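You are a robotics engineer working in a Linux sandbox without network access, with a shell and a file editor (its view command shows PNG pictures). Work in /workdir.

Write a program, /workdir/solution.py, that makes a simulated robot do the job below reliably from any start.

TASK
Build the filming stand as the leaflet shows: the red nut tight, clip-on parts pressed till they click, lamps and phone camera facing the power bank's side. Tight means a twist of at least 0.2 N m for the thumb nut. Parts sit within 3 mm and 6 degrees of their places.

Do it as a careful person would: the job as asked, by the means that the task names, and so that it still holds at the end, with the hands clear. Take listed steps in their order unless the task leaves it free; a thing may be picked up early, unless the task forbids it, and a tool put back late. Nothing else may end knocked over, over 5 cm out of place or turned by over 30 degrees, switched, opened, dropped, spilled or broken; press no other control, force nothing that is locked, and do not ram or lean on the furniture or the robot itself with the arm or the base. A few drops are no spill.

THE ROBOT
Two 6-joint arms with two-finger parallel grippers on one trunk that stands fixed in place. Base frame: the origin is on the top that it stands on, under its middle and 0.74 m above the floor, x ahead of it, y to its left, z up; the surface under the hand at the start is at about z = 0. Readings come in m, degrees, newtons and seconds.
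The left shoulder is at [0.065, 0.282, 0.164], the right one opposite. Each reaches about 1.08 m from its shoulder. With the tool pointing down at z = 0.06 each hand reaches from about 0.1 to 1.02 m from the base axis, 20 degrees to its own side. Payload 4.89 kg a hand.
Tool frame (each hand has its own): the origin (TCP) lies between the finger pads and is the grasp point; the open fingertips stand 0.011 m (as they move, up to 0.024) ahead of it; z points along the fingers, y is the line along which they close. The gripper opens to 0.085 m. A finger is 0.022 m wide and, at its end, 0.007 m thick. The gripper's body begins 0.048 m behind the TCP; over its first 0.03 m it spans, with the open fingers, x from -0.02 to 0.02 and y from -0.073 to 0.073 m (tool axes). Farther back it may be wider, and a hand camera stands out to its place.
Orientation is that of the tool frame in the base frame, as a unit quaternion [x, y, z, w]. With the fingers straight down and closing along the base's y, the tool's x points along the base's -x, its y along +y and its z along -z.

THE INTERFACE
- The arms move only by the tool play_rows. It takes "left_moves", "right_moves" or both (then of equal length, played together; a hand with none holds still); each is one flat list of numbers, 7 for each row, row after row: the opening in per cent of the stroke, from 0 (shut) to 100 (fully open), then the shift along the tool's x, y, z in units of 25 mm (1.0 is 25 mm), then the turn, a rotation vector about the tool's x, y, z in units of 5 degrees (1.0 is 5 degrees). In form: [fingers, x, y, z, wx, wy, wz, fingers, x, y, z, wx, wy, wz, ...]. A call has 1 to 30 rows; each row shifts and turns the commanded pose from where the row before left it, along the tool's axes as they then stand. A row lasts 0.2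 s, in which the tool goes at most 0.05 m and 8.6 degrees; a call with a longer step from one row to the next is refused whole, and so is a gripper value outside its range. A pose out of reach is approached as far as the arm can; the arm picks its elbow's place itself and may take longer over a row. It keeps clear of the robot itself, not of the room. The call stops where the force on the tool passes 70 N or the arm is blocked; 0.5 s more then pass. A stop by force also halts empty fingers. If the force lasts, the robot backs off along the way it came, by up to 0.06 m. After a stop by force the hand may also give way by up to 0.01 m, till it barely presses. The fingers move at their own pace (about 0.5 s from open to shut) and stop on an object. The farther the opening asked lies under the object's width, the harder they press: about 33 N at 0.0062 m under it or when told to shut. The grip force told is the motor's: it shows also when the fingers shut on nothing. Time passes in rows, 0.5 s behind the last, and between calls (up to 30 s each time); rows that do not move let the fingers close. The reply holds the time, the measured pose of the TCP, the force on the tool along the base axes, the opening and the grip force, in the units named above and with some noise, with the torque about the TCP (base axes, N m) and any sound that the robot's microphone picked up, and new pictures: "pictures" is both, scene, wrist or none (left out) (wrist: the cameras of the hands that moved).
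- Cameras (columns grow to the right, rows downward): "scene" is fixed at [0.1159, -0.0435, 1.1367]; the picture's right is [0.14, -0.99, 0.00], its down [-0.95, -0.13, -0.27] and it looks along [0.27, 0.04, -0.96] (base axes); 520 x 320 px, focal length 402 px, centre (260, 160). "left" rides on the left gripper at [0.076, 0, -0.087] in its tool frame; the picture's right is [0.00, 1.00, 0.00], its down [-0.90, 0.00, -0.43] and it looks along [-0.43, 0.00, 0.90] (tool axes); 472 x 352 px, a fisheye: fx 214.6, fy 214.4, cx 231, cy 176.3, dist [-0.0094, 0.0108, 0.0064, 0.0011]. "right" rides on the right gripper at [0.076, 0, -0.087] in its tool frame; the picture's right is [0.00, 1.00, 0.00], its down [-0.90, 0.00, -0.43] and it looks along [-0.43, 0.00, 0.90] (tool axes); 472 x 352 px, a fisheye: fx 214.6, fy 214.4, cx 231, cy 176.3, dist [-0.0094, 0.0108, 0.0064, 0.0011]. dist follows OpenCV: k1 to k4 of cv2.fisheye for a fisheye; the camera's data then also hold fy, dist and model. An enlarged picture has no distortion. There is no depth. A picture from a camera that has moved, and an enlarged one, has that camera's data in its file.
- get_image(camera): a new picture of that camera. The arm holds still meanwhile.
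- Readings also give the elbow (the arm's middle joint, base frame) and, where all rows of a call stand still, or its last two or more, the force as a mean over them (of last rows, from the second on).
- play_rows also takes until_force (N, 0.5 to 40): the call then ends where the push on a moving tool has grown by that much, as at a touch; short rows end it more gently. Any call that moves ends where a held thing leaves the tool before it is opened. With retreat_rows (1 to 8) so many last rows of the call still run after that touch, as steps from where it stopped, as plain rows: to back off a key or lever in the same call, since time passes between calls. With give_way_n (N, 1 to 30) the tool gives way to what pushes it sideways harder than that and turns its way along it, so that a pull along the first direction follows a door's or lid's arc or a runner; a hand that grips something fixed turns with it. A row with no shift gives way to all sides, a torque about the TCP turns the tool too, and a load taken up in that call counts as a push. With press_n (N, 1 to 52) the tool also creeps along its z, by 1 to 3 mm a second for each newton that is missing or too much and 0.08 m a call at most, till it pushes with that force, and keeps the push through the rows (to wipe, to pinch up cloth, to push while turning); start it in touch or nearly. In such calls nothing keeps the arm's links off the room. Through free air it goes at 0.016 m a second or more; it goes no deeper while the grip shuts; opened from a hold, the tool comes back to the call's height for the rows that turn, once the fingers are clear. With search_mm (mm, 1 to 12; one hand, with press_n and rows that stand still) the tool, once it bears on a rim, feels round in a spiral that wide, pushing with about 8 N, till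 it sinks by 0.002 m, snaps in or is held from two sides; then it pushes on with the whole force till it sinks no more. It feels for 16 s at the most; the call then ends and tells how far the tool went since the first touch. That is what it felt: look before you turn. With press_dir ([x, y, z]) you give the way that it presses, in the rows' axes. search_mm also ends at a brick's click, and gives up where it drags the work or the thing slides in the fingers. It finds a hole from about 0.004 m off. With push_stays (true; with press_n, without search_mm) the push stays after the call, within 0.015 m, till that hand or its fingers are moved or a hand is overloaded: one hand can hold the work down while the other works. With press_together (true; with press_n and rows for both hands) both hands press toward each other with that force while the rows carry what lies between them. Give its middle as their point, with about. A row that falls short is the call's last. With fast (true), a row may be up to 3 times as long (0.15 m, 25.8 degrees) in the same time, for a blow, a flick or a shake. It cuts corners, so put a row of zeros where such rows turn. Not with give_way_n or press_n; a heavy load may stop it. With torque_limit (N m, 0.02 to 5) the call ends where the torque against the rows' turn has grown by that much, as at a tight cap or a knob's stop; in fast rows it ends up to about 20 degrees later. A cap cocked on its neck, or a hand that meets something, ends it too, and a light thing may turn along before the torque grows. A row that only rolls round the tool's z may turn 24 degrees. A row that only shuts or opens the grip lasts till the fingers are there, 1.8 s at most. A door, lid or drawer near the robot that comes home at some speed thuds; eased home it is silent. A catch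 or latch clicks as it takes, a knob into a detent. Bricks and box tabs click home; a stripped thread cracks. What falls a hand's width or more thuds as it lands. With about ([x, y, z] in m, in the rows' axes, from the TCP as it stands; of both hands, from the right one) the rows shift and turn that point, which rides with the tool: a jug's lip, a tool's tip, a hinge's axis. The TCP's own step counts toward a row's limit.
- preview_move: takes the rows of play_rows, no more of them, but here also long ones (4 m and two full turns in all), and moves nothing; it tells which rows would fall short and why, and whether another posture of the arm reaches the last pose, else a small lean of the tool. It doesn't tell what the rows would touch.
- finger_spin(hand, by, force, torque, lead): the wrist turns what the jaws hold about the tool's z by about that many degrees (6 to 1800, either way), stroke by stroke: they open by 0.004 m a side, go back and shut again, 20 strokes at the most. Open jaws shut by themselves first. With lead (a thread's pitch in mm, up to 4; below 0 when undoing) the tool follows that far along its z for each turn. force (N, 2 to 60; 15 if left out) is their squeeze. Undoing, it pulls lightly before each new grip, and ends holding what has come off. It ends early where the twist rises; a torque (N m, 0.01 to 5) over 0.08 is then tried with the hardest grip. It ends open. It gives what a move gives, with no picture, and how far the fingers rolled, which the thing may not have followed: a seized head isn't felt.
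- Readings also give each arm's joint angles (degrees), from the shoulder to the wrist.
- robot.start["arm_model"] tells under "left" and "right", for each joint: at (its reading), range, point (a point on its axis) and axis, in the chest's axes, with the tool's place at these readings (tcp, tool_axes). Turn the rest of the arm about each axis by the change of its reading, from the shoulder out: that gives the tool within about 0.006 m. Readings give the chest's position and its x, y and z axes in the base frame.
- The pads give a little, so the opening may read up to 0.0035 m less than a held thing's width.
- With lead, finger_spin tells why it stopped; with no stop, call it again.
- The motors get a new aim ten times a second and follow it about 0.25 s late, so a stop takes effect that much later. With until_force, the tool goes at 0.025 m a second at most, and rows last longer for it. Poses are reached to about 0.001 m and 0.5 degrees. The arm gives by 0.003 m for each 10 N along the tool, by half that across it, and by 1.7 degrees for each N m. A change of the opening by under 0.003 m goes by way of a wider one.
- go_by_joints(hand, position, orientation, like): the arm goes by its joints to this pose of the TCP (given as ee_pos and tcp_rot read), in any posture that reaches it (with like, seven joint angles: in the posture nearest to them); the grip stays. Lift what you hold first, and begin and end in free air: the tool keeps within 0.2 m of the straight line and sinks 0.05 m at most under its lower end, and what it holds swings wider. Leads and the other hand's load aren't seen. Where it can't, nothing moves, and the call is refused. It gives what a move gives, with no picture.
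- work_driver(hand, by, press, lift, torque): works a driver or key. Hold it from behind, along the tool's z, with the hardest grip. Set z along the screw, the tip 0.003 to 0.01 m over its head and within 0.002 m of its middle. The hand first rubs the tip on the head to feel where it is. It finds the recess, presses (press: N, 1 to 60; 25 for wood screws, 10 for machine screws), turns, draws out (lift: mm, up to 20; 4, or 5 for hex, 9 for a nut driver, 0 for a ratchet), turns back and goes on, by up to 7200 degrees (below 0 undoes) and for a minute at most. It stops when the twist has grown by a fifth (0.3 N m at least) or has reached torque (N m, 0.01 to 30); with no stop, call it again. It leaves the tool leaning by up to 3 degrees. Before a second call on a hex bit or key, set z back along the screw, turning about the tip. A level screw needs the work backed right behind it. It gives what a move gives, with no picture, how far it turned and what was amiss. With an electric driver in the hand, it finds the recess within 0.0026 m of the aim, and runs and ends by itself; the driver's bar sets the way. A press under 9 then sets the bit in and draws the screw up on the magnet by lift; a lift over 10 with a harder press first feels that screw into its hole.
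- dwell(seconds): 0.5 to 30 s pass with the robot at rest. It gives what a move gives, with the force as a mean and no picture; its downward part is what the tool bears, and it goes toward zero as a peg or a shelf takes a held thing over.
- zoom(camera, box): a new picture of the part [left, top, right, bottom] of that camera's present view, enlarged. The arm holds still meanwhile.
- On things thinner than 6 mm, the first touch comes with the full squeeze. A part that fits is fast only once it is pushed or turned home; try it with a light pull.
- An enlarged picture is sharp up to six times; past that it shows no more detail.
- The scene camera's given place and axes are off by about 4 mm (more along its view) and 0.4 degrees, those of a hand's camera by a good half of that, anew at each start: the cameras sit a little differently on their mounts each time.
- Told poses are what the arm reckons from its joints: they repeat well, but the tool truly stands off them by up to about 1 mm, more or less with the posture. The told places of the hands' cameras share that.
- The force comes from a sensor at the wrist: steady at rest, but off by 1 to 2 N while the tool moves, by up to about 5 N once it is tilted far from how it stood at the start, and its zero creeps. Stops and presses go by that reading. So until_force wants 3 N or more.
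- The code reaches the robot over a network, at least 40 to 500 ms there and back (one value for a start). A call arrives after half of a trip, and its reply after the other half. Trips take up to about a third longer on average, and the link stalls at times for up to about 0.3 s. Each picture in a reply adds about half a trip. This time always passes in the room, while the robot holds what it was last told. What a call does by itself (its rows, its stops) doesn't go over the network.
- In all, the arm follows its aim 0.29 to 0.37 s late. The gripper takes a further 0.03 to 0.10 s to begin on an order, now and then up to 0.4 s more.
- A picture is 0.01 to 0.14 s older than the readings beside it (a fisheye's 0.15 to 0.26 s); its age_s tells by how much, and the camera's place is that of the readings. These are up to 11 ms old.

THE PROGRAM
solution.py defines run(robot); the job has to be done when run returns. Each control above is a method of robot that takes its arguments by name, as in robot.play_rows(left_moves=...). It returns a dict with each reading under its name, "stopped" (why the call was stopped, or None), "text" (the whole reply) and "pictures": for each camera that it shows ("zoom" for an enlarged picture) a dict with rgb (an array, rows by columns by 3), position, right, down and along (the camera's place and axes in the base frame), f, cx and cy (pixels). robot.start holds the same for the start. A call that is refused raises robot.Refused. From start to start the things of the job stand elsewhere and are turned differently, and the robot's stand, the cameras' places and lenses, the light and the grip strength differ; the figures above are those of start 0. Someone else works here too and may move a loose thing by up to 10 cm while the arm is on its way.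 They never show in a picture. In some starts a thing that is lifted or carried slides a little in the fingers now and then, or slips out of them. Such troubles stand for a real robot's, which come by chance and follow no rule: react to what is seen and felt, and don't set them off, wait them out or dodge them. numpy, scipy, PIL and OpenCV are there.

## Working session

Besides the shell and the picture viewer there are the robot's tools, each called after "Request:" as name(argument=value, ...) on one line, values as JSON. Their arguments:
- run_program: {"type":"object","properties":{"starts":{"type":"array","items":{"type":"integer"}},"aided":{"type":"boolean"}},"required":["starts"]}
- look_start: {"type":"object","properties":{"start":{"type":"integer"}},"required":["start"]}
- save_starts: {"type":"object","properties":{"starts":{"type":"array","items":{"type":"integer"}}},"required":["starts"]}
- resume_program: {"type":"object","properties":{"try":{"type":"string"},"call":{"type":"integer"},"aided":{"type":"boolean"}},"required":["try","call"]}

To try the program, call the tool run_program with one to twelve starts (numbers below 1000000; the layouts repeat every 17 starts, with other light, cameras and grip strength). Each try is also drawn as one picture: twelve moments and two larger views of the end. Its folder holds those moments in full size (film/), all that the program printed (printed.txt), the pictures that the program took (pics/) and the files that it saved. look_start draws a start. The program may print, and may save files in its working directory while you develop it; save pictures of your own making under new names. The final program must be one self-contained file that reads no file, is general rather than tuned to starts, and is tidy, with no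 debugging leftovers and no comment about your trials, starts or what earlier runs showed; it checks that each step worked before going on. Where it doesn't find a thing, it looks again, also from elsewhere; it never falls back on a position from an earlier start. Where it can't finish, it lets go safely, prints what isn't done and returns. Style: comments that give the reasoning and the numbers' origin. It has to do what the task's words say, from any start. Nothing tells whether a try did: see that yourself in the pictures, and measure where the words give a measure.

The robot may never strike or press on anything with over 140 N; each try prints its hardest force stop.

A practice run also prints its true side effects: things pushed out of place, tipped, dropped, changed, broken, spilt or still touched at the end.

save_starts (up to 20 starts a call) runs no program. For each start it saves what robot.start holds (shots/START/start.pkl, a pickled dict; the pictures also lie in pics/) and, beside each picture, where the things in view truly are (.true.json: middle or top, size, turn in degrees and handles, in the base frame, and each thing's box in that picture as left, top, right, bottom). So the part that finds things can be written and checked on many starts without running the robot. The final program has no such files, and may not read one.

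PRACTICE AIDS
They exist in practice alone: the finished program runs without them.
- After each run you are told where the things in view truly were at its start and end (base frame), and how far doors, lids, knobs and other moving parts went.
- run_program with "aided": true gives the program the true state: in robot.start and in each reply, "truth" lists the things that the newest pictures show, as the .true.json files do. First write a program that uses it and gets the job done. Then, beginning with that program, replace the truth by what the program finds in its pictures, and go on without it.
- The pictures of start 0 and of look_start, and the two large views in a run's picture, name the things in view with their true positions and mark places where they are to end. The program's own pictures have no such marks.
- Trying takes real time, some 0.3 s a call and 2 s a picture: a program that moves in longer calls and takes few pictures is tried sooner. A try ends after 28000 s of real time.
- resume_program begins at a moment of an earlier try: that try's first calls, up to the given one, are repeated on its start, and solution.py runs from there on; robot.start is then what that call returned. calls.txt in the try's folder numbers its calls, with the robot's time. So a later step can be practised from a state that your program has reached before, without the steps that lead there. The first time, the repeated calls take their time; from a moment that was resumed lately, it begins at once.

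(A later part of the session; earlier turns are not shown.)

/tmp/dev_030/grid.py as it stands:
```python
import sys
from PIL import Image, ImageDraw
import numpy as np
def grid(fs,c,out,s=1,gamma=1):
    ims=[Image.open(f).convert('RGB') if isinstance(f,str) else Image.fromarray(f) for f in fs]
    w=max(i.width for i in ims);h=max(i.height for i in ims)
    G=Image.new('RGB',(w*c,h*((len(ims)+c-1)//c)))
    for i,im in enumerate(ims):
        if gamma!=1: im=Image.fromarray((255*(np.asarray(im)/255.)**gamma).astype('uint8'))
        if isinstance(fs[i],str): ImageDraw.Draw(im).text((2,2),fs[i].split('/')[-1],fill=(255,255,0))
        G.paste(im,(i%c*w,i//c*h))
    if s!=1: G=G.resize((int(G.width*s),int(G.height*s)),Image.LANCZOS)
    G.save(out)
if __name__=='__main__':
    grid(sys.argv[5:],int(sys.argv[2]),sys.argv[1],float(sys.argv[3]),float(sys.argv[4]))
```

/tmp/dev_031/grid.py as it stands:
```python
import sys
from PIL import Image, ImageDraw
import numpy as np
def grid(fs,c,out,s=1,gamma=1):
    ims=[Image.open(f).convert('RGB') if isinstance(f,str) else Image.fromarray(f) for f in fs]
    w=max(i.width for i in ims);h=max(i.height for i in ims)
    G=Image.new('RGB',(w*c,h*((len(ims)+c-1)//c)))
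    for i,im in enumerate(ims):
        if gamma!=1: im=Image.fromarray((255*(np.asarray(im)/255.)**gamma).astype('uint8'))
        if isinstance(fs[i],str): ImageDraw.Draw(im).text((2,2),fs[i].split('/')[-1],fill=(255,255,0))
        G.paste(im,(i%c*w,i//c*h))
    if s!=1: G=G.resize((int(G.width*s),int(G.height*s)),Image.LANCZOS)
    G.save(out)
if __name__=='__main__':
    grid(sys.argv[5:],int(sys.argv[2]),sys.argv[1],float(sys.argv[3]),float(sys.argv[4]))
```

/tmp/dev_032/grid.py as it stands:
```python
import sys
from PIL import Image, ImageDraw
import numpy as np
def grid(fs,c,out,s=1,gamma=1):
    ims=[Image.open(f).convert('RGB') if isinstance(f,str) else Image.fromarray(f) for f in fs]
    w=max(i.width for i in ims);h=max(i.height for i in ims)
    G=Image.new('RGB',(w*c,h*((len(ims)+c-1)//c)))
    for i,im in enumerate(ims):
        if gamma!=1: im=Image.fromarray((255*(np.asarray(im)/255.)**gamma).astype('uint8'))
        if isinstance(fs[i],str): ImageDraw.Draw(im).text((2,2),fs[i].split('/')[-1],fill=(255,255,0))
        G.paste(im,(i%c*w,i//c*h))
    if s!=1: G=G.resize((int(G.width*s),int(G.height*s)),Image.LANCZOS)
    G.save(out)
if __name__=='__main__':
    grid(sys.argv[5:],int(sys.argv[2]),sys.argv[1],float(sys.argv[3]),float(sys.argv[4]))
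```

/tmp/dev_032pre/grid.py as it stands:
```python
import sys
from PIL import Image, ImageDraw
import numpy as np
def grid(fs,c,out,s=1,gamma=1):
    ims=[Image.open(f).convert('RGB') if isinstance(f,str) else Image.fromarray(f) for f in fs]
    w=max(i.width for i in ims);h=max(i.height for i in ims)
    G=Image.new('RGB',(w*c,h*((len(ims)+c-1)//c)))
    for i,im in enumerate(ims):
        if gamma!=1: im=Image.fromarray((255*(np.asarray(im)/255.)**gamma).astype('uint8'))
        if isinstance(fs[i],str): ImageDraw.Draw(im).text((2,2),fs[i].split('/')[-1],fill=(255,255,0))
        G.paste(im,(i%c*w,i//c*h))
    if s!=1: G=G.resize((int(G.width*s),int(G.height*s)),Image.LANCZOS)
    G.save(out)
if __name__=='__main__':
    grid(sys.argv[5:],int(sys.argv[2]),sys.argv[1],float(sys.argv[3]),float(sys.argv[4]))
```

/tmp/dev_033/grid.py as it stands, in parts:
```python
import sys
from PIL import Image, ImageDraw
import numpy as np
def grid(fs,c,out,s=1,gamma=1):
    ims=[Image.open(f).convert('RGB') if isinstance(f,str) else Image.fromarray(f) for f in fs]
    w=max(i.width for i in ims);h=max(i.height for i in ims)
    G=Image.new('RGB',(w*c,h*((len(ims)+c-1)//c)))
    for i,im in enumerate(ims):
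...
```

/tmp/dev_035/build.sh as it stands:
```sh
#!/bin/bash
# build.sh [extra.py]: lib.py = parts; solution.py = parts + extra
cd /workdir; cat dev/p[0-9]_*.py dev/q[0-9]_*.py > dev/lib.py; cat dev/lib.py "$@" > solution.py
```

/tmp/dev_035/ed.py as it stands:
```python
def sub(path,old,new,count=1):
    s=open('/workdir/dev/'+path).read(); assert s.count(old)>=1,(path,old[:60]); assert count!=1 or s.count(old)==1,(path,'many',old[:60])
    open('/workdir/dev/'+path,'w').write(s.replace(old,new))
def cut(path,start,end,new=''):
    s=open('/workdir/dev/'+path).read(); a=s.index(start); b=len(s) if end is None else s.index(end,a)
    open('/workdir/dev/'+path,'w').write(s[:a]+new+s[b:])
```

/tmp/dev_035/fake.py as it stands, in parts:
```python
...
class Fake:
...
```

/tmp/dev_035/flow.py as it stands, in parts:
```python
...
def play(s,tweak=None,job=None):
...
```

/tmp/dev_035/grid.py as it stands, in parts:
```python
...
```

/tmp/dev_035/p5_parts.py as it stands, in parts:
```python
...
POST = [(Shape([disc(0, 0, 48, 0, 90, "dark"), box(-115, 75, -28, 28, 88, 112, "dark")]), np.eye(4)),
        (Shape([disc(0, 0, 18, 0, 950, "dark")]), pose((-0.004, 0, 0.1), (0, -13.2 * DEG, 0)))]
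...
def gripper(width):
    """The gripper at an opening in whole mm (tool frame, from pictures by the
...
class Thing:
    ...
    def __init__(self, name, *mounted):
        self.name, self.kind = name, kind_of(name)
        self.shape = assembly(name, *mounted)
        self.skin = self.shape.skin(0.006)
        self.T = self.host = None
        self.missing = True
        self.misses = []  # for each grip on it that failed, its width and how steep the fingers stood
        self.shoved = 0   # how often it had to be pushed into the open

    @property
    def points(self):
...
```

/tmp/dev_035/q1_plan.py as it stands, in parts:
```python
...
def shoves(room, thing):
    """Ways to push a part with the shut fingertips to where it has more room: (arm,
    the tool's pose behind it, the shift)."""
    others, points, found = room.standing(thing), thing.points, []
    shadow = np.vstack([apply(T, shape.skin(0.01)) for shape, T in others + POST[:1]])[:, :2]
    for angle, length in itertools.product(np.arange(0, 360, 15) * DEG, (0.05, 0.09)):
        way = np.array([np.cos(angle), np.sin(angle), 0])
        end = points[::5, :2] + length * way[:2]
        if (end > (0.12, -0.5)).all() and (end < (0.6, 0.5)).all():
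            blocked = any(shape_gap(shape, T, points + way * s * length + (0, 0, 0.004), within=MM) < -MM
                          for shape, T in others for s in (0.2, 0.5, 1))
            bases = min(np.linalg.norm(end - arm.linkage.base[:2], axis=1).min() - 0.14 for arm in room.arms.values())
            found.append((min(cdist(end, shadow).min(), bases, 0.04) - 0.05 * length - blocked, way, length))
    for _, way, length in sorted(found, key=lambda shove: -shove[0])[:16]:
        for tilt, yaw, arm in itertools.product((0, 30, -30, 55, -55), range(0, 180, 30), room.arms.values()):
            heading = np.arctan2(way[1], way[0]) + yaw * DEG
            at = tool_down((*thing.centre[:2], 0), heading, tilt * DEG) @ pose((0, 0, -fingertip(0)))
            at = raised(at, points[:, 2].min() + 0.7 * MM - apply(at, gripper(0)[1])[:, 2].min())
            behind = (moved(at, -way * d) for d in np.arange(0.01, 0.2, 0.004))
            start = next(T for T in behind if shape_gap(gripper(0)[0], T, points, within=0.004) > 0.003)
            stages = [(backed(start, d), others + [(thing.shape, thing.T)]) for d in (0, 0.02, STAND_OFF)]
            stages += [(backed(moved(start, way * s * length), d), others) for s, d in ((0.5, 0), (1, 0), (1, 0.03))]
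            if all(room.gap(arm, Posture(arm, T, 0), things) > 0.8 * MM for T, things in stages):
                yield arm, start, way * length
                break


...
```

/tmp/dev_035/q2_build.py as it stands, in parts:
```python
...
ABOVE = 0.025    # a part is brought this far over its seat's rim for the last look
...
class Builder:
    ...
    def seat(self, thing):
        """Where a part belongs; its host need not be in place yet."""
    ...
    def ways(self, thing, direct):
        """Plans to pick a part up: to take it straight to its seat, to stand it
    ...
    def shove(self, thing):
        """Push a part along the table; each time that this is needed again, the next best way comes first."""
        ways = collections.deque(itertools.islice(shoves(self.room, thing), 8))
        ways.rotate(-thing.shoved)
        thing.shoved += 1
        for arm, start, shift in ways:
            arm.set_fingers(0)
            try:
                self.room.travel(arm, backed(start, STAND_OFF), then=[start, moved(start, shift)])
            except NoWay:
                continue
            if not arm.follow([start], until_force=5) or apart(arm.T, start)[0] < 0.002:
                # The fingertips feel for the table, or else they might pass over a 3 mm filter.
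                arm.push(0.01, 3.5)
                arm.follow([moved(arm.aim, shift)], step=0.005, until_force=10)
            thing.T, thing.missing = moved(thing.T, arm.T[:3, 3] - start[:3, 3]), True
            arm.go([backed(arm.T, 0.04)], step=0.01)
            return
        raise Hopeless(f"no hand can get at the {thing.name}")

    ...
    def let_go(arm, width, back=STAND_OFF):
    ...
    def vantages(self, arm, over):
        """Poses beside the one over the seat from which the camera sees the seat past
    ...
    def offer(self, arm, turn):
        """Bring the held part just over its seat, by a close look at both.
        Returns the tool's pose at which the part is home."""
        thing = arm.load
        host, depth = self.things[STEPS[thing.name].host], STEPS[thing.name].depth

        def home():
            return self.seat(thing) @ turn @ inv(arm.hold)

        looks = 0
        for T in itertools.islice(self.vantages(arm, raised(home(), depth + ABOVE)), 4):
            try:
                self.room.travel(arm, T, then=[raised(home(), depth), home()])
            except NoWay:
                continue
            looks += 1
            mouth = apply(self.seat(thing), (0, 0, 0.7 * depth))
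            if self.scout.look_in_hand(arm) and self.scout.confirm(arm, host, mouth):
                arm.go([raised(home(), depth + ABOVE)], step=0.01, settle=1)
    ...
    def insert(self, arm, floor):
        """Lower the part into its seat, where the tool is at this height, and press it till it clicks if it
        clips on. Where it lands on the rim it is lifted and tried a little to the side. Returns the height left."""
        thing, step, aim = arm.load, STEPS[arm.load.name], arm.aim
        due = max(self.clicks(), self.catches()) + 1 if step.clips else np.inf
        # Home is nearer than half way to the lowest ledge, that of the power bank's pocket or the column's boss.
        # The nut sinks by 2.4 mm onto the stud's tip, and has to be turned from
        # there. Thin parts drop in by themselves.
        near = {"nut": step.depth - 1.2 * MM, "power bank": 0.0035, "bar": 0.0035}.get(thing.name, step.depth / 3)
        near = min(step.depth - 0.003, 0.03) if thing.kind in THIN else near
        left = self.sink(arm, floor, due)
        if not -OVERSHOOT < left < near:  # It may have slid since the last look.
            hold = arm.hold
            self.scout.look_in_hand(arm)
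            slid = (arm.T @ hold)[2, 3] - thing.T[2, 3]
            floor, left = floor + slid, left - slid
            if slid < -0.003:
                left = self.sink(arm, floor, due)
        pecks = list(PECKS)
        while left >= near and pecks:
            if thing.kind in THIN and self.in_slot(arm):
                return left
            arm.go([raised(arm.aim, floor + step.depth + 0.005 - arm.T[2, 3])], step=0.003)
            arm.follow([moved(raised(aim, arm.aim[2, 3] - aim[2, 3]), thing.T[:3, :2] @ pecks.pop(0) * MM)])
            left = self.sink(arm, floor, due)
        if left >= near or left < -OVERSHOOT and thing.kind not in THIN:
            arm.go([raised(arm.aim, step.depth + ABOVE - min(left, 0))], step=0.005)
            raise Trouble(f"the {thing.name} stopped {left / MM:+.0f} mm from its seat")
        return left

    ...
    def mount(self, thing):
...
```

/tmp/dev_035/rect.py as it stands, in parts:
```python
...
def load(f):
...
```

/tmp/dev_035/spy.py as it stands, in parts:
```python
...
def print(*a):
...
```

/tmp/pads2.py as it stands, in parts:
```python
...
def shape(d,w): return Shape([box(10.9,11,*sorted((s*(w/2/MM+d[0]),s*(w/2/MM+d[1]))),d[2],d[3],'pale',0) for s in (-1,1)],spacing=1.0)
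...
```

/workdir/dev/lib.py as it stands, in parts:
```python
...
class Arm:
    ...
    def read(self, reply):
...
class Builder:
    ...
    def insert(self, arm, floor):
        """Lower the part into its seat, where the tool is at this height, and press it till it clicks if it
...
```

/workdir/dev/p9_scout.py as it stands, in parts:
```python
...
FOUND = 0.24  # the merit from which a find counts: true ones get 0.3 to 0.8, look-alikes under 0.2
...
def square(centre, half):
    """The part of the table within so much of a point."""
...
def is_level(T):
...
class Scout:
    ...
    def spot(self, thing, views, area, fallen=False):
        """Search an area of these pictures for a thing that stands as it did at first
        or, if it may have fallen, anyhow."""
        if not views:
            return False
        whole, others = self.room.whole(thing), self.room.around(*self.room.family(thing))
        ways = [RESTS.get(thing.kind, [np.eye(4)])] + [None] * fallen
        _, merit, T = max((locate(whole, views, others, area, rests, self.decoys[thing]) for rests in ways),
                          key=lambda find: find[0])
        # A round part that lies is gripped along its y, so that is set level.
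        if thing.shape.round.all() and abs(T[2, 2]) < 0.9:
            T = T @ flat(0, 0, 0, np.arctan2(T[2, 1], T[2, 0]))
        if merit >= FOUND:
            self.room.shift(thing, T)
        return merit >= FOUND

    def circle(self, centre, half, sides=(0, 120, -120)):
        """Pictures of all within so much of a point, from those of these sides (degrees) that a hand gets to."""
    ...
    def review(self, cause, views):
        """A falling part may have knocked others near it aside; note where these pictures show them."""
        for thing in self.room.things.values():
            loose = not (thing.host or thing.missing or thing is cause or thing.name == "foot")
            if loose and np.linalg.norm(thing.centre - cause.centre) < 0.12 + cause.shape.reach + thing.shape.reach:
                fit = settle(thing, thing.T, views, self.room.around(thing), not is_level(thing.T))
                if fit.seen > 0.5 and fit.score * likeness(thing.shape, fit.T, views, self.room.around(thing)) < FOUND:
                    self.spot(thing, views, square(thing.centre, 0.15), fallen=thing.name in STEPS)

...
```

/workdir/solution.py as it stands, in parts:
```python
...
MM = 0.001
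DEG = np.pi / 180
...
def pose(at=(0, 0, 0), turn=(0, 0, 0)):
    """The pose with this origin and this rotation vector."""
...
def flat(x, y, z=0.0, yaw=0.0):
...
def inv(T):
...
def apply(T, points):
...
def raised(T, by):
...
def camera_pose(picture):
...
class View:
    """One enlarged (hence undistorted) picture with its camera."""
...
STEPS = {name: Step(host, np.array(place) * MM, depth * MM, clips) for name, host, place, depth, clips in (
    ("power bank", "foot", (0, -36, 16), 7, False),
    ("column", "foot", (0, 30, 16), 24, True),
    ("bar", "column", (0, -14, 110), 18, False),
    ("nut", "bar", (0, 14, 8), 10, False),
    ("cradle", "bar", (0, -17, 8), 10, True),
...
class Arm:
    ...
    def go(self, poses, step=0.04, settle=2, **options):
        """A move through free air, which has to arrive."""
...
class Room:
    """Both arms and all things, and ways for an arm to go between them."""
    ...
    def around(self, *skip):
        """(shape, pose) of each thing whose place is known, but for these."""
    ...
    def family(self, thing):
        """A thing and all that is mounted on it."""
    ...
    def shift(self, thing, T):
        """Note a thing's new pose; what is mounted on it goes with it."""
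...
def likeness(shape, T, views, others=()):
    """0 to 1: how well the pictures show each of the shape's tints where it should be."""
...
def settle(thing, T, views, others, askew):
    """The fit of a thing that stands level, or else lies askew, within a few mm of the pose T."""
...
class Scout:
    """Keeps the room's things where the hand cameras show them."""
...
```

View /tmp/g.png

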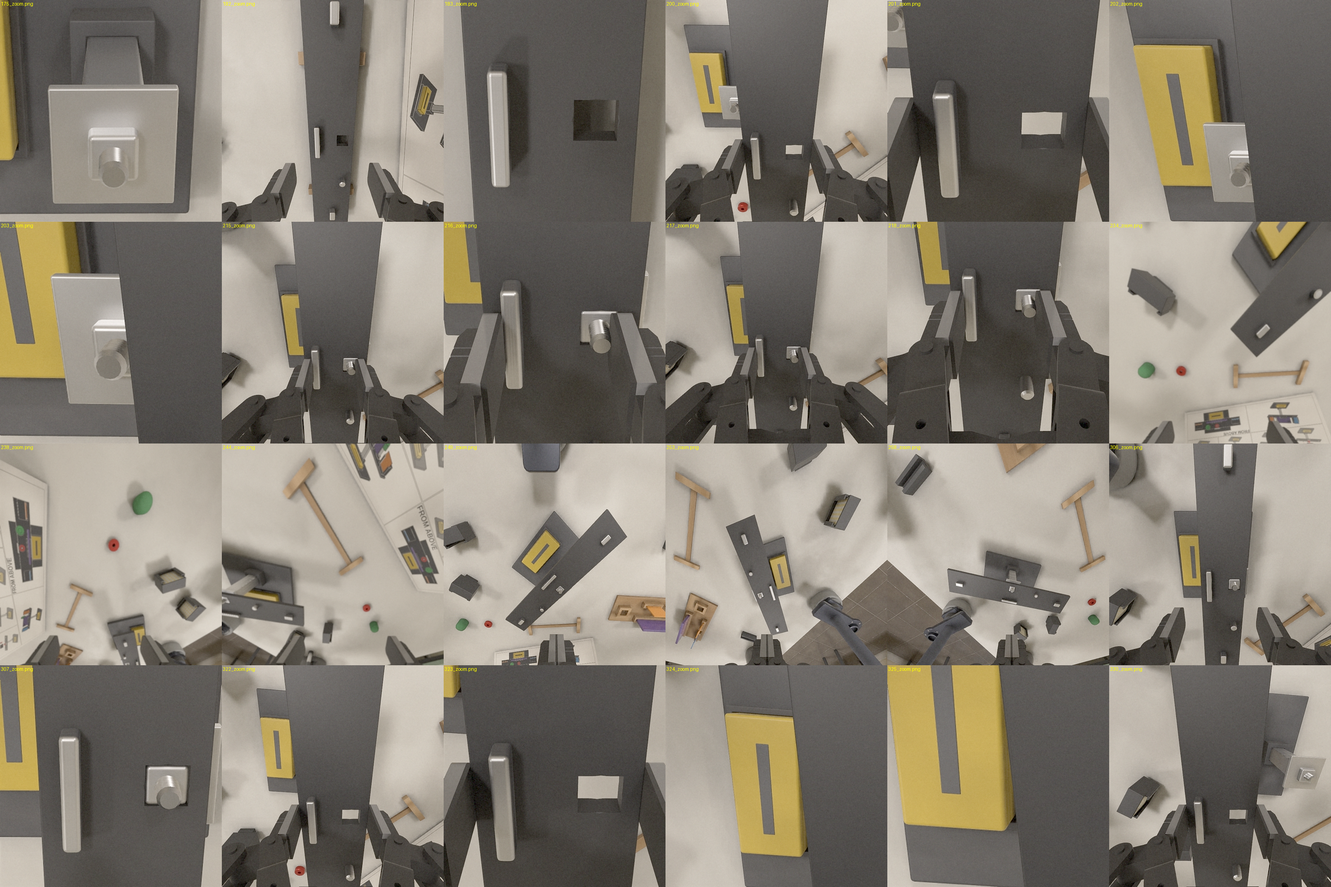

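```bash
cd /workdir; P=runs/035_start146/pics; python3 dev/grid.py /tmp/g.png 6 0.47 0.6 $(for n in 331 332 333 340 341 342 348 349 350 373 374 554 555 557 564 566 580 582 602 603 769 790 794 799; do echo $P/${n}_zoom.png; done); cat /tmp/m.txt; cat $P/307_zoom.json; echo; sed -n '186,200p;223,266p' runs/035_start146/calls.txt | awk '{printf "%s:%s%s ",$1,$2,substr($4,1,2)}'
```

```text
base 98
leaflet 20 438 437 10
foot 20 438 437 15
bar 20 438 437 19
block 20 438 437 25
bar rest 20 438 438 28
left lamp 20 438 438 30
right lamp 20 438 438 32
{"position": [0.1915, 0.0714, 0.305], "right": [0.6751, 0.7378, -0.0023], "down": [0.6644, -0.6065, 0.4368], "along": [0.3208, -0.2964, -0.8996], "f": 1232.2, "cx": 238.8, "cy": 297.8, "age_s": 0.257}
186:331.6zo 187:332.2zo 188:337.4pr 189:338.3pr 190:341.4pl 191:342.6pl 192:342.9pr 193:349.8pl 194:351.8pl 195:352.2pr 196:358.8pl 197:359.9pl 198:360.3pr 199:365.0pl 200:366.2pl 223:424.6zo 224:439.1pl 225:439.4pr 226:442.6pl 227:443.7pl 228:446.6pl 229:447.7pl 230:449.2pl 231:453.8pl 232:454.9pl 233:457.6pl 234:458.8pl 235:460.5pl 236:462.2pl 237:464.0pl 238:465.7pl 239:467.4pl 240:469.1pl 241:470.9pl 242:472.6pl 243:474.3pl 244:476.0pl 245:477.8pl 246:479.5pl 247:481.2pl 248:482.9pl 249:484.6pl 250:486.4pl 251:488.1pl 252:489.9pl 253:491.6pl 254:493.3pl 255:495.0pl 256:496.8pl 257:498.5pl 258:500.2pl 259:501.9pl 260:503.5pl 261:505.8pl 262:506.9pl 263:508.6pl 264:509.0pr 265:514.3pl 266:515.4pl 
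```

View /tmp/g.png

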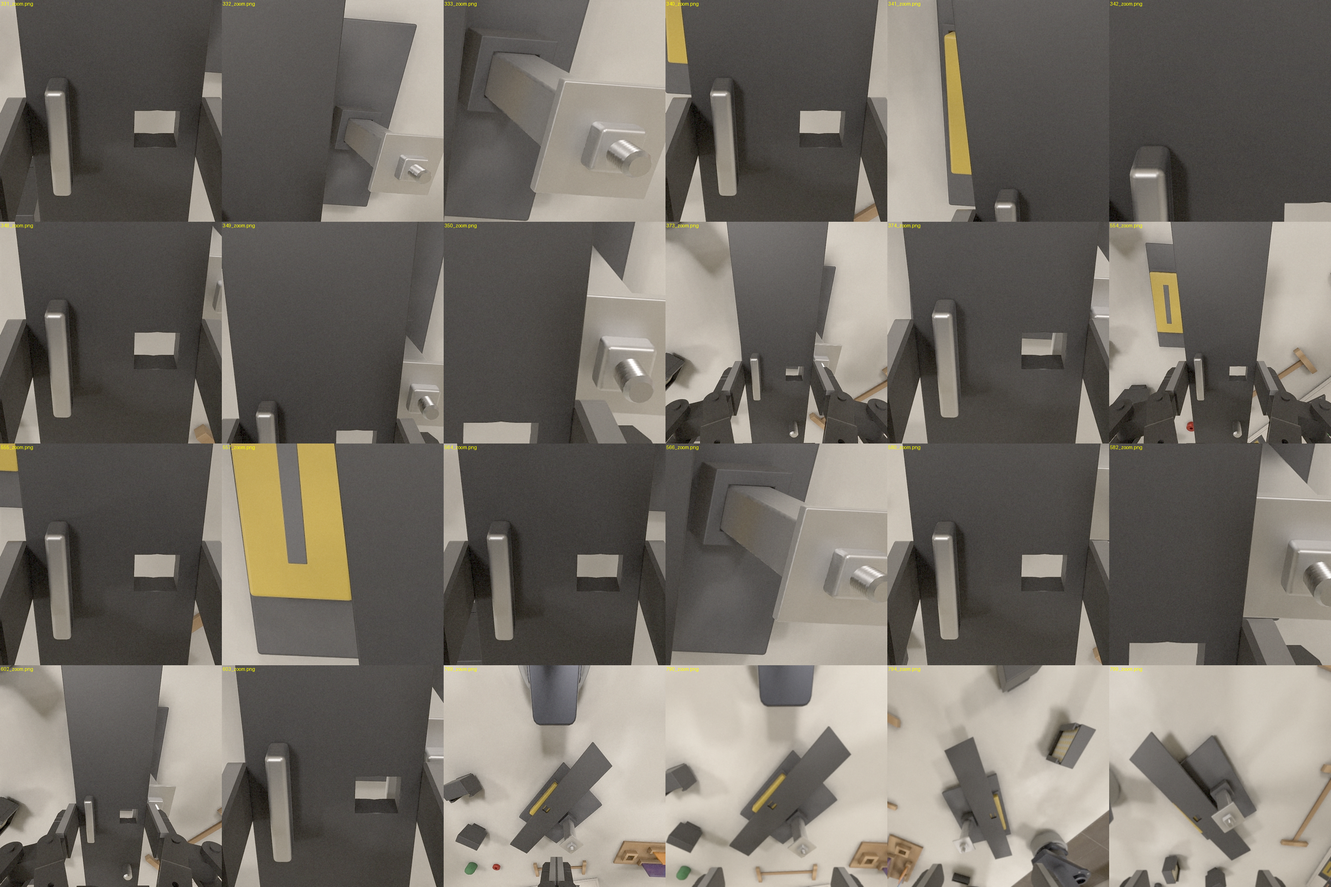

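```bash
cd /workdir; export OMP_NUM_THREADS=1 OPENBLAS_NUM_THREADS=1; cat > /tmp/a.py <<'E'
import sys,pickle,glob,re,collections; sys.path.insert(0,'/workdir/dev')
import numpy as np
cnt=collections.Counter()
for d in sorted(glob.glob('runs/03[0134]_start*')):
    log=open(d+'/log.txt').read()
    for seg in re.split(r'inserted|!!|picked|put down|handed',log):
        n=len(re.findall(r' held: ',seg))
        if n and re.search(r'look\d+ (foot|bar)\+?:',seg): cnt[n]+=1
print(cnt)
for d in ('runs/033_start124','runs/033_start119'):
    log=open(d+'/log.txt').read(); n=int(re.search(r'picked bar \w+ tilt \S+ firm #(\d+)',log)[1]); f=open(d+'/rec.pkl','rb')
    while True:
        r=pickle.load(f)
        if r['kind']=='move' and n<=r['n']<n+8: print(r['n'],np.round(r['F'],1),end=' ')
        if r['kind']=='move' and r['n']>n+8: break
    print()
E
timeout 100 python3 /tmp/a.py; cat dev/p2_shape.py | sed -n 40,175p | head -c 9000
```

```text
Counter({1: 233, 3: 1, 4: 1})
179 [ 0.1 -0.8  0.2] 180 [-0.  -0.2 -2. ] 181 [-0.1  0.1 -2. ] 182 [-0.3  0.2 -2.1] 184 [-0.1  0.  -2.4] 185 [ 0.  -0.1 -2.2] 186 [-0.1 -0.2 -0.6] 
392 [ 0.1 -0.1  0.2] 393 [-0.  -0.1 -2.4] 394 [-0.  -0.2 -2.6] 396 [ 0.3 -0.3 -2.3] 397 [ 0.4 -0.4 -2.5] 398 [ 0.2 -0.1 -2.3] 


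class Shape:
    """What a thing hides, what it bumps into and which edges it shows."""

    def __init__(self, solids, bores=(), spacing=1.5):
        self.solids, self.bores, self.spacing = solids, bores, spacing * MM
        self.lo = np.array([s["lo"] for s in solids])
        self.hi = np.array([s["hi"] for s in solids])
        self.round = np.array([s["radii"] is not None for s in solids])
        self.mid, self.half = (self.lo + self.hi) / 2, (self.hi - self.lo) / 2
        self.low, self.high = self.lo.min(0), self.hi.max(0)
        self.centre = (self.low + self.high) / 2
        self.reach = np.linalg.norm(self.high - self.centre)
        self.tints = np.array([s["tint"] for s in solids])
        self.sharp = None

    def distance(self, points):
        """Signed distance of points (own frame) from the surface."""
        d = points[:, None] - self.mid
        q = np.abs(d) - self.half
        if self.round.any():
            ring = np.hypot(d[:, self.round, 0], d[:, self.round, 1]) - self.half[self.round, 0]
            q[:, self.round, 0], q[:, self.round, 1] = ring, -1.0
        return (np.linalg.norm(np.maximum(q, 0), axis=2) + np.minimum(q.max(2), 0)).min(1)

    def first_hit(self, eye, points, shrink=0.25 * MM):
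        """For each line from the eye to a point (own frame): the share of it that
        lies before the first solid (inf if it meets none), and that solid."""
        d = (points - eye)[:, None]
        d = np.where(np.abs(d) < 1e-9, 1e-9, d)
        a, b = (self.lo + shrink - eye) / d, (self.hi - shrink - eye) / d
        enter, leave = np.minimum(a, b), np.maximum(a, b)
        if self.round.any():
            o = (eye - self.mid[self.round])[:, :2]
            dd = (d[..., :2] ** 2).sum(2)
            near = -(d[..., :2] * o).sum(2) / dd
            room = near ** 2 - ((o ** 2).sum(1) - (self.half[self.round, 0] - shrink) ** 2) / dd
            span = np.where(room > 0, np.sqrt(np.abs(room)), -1e3)
            enter[:, self.round, :2] = (near - span)[..., None]
            leave[:, self.round, :2] = (near + span)[..., None]
        enter, leave = enter.max(2), leave.min(2)
        enter = np.where((enter < leave) & (leave > 0), enter, np.inf)
        return enter.min(1), enter.argmin(1)

    def hides(self, eye, points, shrink=0.25 * MM):
        return self.first_hit(eye, points, shrink)[0] < 1

    def _sharp_edges(self):
        """Points on the outward edges, each with its two faces' normals and its bevel."""
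        rows = []
        for s in self.solids:
            mid, half = (s["lo"] + s["hi"]) / 2, (s["hi"] - s["lo"]) / 2
            if s["radii"] is None:
                for k, a, b in itertools.product(range(3), (-1, 1), (-1, 1)):
                    along, n1, n2 = np.eye(3)[k], a * np.eye(3)[k - 1], b * np.eye(3)[k - 2]
                    count = int(2 * half[k] / self.spacing)
                    for t in (np.arange(count) - (count - 1) / 2) * self.spacing:
                        rows.append([*(mid + (n1 + n2) * half + t * along), *n1, *n2, s["bevel"]])
            elif s["bevel"] is not None:
                for radius, up in zip(s["radii"], (-1, 1)):
                    for n in self._circle(radius):
                        rows.append([*(mid + radius * n + (0, 0, up * half[2])), *n, 0, 0, up, 0])
        rows = np.array(rows)
        # An edge is real where the three quarters round it are empty.
        p, n1, n2 = rows[:, :3], rows[:, 3:6], rows[:, 6:9]
        step = 0.2 * MM
        real = np.all([self.distance(p + step * (a * n1 + b * n2)) > 0
                       for a, b in ((1, 1), (1, -1), (-1, 1))], axis=0)
        rims = [[*(mid + radius * n), *-n, 0, 0, up, 0]
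                for mid, radius, up in self.bores for n in self._circle(radius)]
        return np.vstack([rows[real]] + rims)

    def _circle(self, radius):
        angles = np.linspace(0, 2 * np.pi, max(8, int(2 * np.pi * radius / self.spacing)), endpoint=False)
        return np.stack([np.cos(angles), np.sin(angles), 0 * angles], axis=1)

    def edges(self, eye):
        """The edge points seen from the eye (own frame): places, tangents and
        whether each is an outline rather than a crease between two seen faces."""
        if self.sharp is None:
            self.sharp = self._sharp_edges()
        p, n1, n2, bevel = np.split(self.sharp, [3, 6, 9], axis=1)
        sight = unit(eye - p)
        c1, c2 = (sight * n1).sum(1, keepdims=True), (sight * n2).sum(1, keepdims=True)
        outline = c1 * c2 < 0
        # On a rounded edge the outline lies where the sight line grazes it.
        graze = unit(np.abs(c2) * n1 + np.abs(c1) * n2)
        p = p + bevel * (np.where(outline, graze, unit(n1 + n2)) - n1 - n2)
        probe = self.sharp[:, :3] + 0.1 * MM * (n1 + n2)
        facing = np.maximum(c1, c2)[:, 0] > 0.03
        found = [(p[facing], np.cross(n1, n2)[facing], outline[facing, 0], probe[facing])]
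        for s in self.solids:
            off = eye - (*(s["lo"] + s["hi"])[:2] / 2, s["lo"][2])
            if "ball" in s:
                radius, towards = s["ball"], unit(off)
                sine, across = radius / np.linalg.norm(off), unit(np.cross(off, (0.01, 0, 1)))
                axes = [across, np.cross(towards, across), towards]
                n = sine * towards + np.sqrt(1 - sine ** 2) * self._circle(radius) @ axes
                n = n[n[:, 2] > 0]
                q = eye - off + radius * n
                found.append((q, unit(np.cross(towards, n)), np.ones(len(n), bool), q + 0.1 * MM * n))
            if s["radii"] is None or s["bevel"] is None:
                continue
            (r0, r1), height = s["radii"], s["hi"][2] - s["lo"][2]
            cosine = (r0 + (r1 - r0) * off[2] / height) / max(np.hypot(off[0], off[1]), 1e-9)
            count = int(height / self.spacing)
            if abs(cosine) >= 1 or not count:
                continue
            share = ((np.arange(count) + 0.5) / count)[:, None]
            for way in (-1, 1):
                angle = np.arctan2(off[1], off[0]) + way * np.arccos(cosine)
                n = np.array([np.cos(angle), np.sin(angle), 0])
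                line = (r1 - r0) * n + (0, 0, height)
                q = eye - off + r0 * n + share * line
                found.append((q, np.tile(unit(line), (count, 1)), np.ones(count, bool), q + 0.1 * MM * n))
        p, tangent, outline, probe = (np.concatenate(column) for column in zip(*found))
        seen = ~self.hides(eye, probe, shrink=0.0)
        return p[seen], tangent[seen], outline[seen]

    def skin(self, spacing):
        """Points spread over the surface."""
        points = []
        for s in self.solids:
            axes = [np.linspace(a, b, max(2, int((b - a) / spacing) + 2)) for a, b in zip(s["lo"], s["hi"])]
            grid = np.stack(np.meshgrid(*axes), -1).reshape(-1, 3)
            grid = grid[((grid == s["lo"]) | (grid == s["hi"])).any(1)]
            if s["radii"] is not None:
                mid = (s["lo"] + s["hi"])[:2] / 2
                d = grid[:, :2] - mid
                grid[:, :2] = mid + unit(d) * np.abs(d).max(1, keepdims=True)
            points.append(grid)
        points = np.vstack(points)
        return points[self.distance(points) > -0.1 * MM]
```

```bash
cd /workdir; export OMP_NUM_THREADS=1 OPENBLAS_NUM_THREADS=1; cat > /tmp/e.py <<'E'
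import sys; sys.path.insert(0,'/workdir/dev')
from ed import *
sub('p9_scout.py','''        """A falling part may have knocked others near it aside; note where these pictures show them."""
        for thing in self.room.things.values():
            loose = not (thing.host or thing.missing or thing is cause or thing.name == "foot")
            if loose and np.linalg.norm(thing.centre - cause.centre) < 0.12 + cause.shape.reach + thing.shape.reach:
                fit = settle(thing, thing.T, views, self.room.around(thing), not is_level(thing.T))
                if fit.seen > 0.5 and fit.score * likeness(thing.shape, fit.T, views, self.room.around(thing)) < FOUND:
''','''        """A part that slipped may have knocked others aside or dragged the stand; note where these pictures show them."""
        for thing in self.room.things.values():
            loose = not (thing.host or thing.missing or thing is cause)
            if loose and np.linalg.norm(thing.centre - cause.centre) < 0.12 + cause.shape.reach + thing.shape.reach:
                whole, others = self.room.whole(thing), self.room.around(*self.room.family(thing))
                fit = settle(whole, thing.T, views, others, not is_level(thing.T))
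                if fit.seen > 0.5 and fit.score * likeness(whole.shape, fit.T, views, others) < FOUND:
''')
sub('p9_scout.py','"""A part that slipped may have knocked others aside or dragged the stand; note where these pictures show them."""','"""A slipping part may have knocked others aside or dragged the stand; note where the pictures show them."""')
sub('q2_build.py','''        looks = 0
        for T in itertools.islice(self.vantages(arm, raised(home(), depth + ABOVE)), 4):''','''        # Where two looks don't show the seat, the stand has more likely been moved than
        # that a third one is right; only the last try with a grip goes on looking.
        looks = 0
        for T in itertools.islice(self.vantages(arm, raised(home(), depth + ABOVE)), 4):
            if looks == 2 and arm.tries:
                break''')
sub('q2_build.py','''            arm.go([raised(arm.aim, step.depth + ABOVE - min(left, 0))], step=0.005)
''','''            arm.go([raised(arm.aim, step.depth + ABOVE - min(left, 0))], step=0.005)
            self.scout.recheck(self.things["foot"])
''')
sub('p9_scout.py','''                whole, others = self.room.whole(thing), self.room.around(*self.room.family(thing))
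                fit = settle(whole, thing.T, views, others, not is_level(thing.T))
                if fit.seen > 0.5 and fit.score * likeness(whole.shape, fit.T, views, others) < FOUND:
                    self.spot(thing, views, square(thing.centre, 0.15), fallen=thing.name in STEPS)
''','''                self.recheck(thing, views)

    def recheck(self, thing, views=None):
        """Search round about for a thing that these pictures, or else new ones, don't show at its noted place."""
        views = views or self.circle(thing.centre, 0.15)
        whole, others = self.room.whole(thing), self.room.around(*self.room.family(thing))
        fit = settle(whole, thing.T, views, others, not is_level(thing.T))
        if fit.seen > 0.5 and fit.score * likeness(whole.shape, fit.T, views, others) < FOUND:
            self.spot(thing, views, square(thing.centre, 0.15), fallen=thing.name in STEPS)
''')
sub('q2_build.py','''        thing = arm.load
        left = self.insert(arm, home[2, 3])
''','''        thing, width = arm.load, arm.width
        try:
            left = self.insert(arm, home[2, 3])
        except Trouble:
            # If it has slid out onto its seat, the fingers may have caught the stand as well, and would drag that.
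            if arm.load and arm.width < width and arm.T[2, 3] < home[2, 3] + STEPS[thing.name].depth + 0.002:
                self.let_go(arm, width)
                thing.missing = True
            raise
''')
E
python3 /tmp/e.py; dev/build.sh; awk 'length>120' solution.py; timeout 100 python3 /tmp/m2.py 2>&1 | cut -c1-100 | head -12; tail -5 /tmp/m.txt
```

```text
import 83
base 99
views now 39 peak 43 rss 145
[(472, 472, 3), (472, 472, 3), (472, 472, 3), (472, 472, 3), (472, 472, 3), (472, 472, 3), (472, 472
rays now 51 peak 52 rss 154
tints now 113 peak 163 rss 236
creases now 138 peak 164 rss 273
aspects now 141 peak 155 rss 274
clues now 158 peak 165 rss 283
spot now 141 peak 205 rss 291
foot now 146 peak 176 rss 294
bar now 148 peak 183 rss 304
windshield True [-0.  0.  0.] [0. 0. 0.] 316 340 55
phone True [-0.1  0.  -0. ] [ 0.  0. -0.] 316 340 57
blue filter True [ 0.2 -0.   0. ] [ 0.   0.  -0.1] 316 340 59
orange filter True [ 0. -0.  0.] [ 0.  0. -0.] 316 340 61
column True [ 0.  0. -0.] [ 0.   0.  -0.1] 316 340 63
```

```bash
cd /workdir; export OMP_NUM_THREADS=1 OPENBLAS_NUM_THREADS=1; cat > /tmp/a.py <<'E'
import sys,json; sys.path.insert(0,'/workdir/dev')
from lv import *
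robot=fake.Fake(10,L); room=Room(robot); sc=Scout(room)
lay=pickle.load(open('dev/layouts.pkl','rb'))[10]
for n,T in lay.items(): room.shift(room.things[n],T)
for n in ('power bank','column'):
    t=room.things[n]; t.host=room.things['foot']; t.T=t.host.T@pose(STEPS[n].place)
bar,foot=room.things['bar'],room.things['foot']; room.shift(foot,flat(0.238,0.011,0,-43*DEG))
def V(n):
    p=json.load(open(f'runs/035_start146/pics/{n}_zoom.json')); p['rgb']=np.array(Image.open(f'runs/035_start146/pics/{n}_zoom.png').convert('RGB')); T=camera_pose(p)
    return View(p,T,POST+[(gripper(0)[0],T@inv(sc.eyes.in_tool['left']))])
out=[]
for ns in ((769,777,781,790,794,799),(864,868,873,877,881,886),(955,959,964,968,972,977)):
    print(sc.spot(bar,[V(n) for n in ns],square(foot.centre,0.08),True),np.round(apply(inv(foot.T),bar.centre),3),np.round(foot.T[:3,:3].T@bar.T[:3,:3],2).tolist(),'low',bar.points[:,2].min().round(3),flush=True); out.append(bar.T)
pickle.dump((foot.T,out),open('/tmp/bar146.pkl','wb'))
E
timeout 250 python3 /tmp/a.py 2>&1 | tail -12 | cut -c1-200 &
cat > /tmp/e.py <<'E'
import sys; sys.path.insert(0,'/workdir/dev')
from ed import *
sub('p5_parts.py','''        self.shoved = 0   # how often it had to be pushed into the open
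''','''        self.shoved = []  # the places from which it was to be pushed into the open
''')
sub('q2_build.py','''        """Push a part along the table; each time that this is needed again, the next best way comes first."""''','''        """Push a part into the open; for each push that has left it where it is, the next best way comes first."""''')
sub('q2_build.py','''        ways.rotate(-thing.shoved)
        thing.shoved += 1
''','''        ways.rotate(-sum(np.linalg.norm(thing.centre - place) < 0.015 for place in thing.shoved))
        thing.shoved.append(thing.centre)
''')
sub('q1_plan.py','''            found.append((min(cdist(end, shadow).min(), bases, 0.04) - 0.05 * length - blocked, way, length))
''','''            # Where it can't get clear as a whole, its middle should, by which it is gripped.
            rooms = [min(cdist(part, shadow).min(), bases, 0.04) for part in (end, end.mean(0, keepdims=True))]
            found.append((rooms[0] + rooms[1] / 2 - 0.02 * length - blocked, way, length))
''')
sub('q1_plan.py','''(0.05, 0.09)):
        way =''','''(0.05, 0.09, 0.13)):
        way =''')
E
sleep 3; python3 /tmp/e.py; wait; dev/build.sh; awk 'length>120' solution.py; cat > dev/onfoot.py <<'E'
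"""offline: the bar lies across the foot as it did in a try"""
import sys; sys.path.insert(0,'/workdir/dev')
from flow import *
F,bars=pickle.load(open('/tmp/bar146.pkl','rb'))
def case(seed):
    def job(b,truth,notes):
        room=b.room; room.least_swing={}
        for n,T in truth.items(): room.shift(room.things[n],T)
        for n in ('power bank','column'):
            t=room.things[n]; t.T=b.seat(t); t.host=room.things['foot']
        th=room.things['bar']; foot=room.things['foot']; room.shift(th,foot.T@inv(F)@bars[0]); shove=b.shove
        def traced(t):
            c=t.centre; shove(t); notes.append(f'shove{np.round(foot.T[:3,:3].T@(t.centre-c)/MM).astype(int).tolist()}')
        b.shove=traced
        import lib; lib.print=lambda *a: None
        b.mount(th)
    return play(seed,job=job)
for seed in sys.argv[1:]: case(int(seed))
E
(timeout 150 python3 dev/onfoot.py 10 0 1 2 3 > /tmp/f1.txt 2>&1 &) ; timeout 150 python3 dev/onfoot.py 4 5 6 7 8 > /tmp/f2.txt 2>&1; cut -c1-250 /tmp/f1.txt /tmp/f2.txt | head -40
```

```text
True [ 0.007 -0.022  0.037] [[1.0, 0.05, 0.0], [0.05, -1.0, -0.02], [0.0, 0.02, -1.0]] low 0.028
True [ 0.006 -0.021  0.037] [[1.0, 0.04, 0.0], [0.04, -1.0, -0.02], [0.0, 0.02, -1.0]] low 0.028
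True [ 0.014 -0.024  0.036] [[0.98, -0.18, -0.0], [-0.18, -0.98, -0.02], [0.0, 0.02, -1.0]] low 0.027
10 9s calls 47 bar:l56/135? DOWN bar:r56
0 9s calls 49 bar:l56/135? DOWN bar:r56
1 8s calls 49 bar:l56/135? DOWN bar:r56
2 10s calls 48 bar:l56/135? DOWN bar:r56
3 9s calls 50 bar:r56/135? DOWN bar:l56
4 9s calls 50 bar:l56/135? DOWN bar:r56
5 10s calls 46 bar:r56/135? DOWN bar:l56
6 10s calls 50 bar:r56/135? DOWN bar:l56
7 9s calls 50 bar:r56/150? DOWN bar:l56
8 9s calls 49 bar:l56/135? DOWN bar:r56
```

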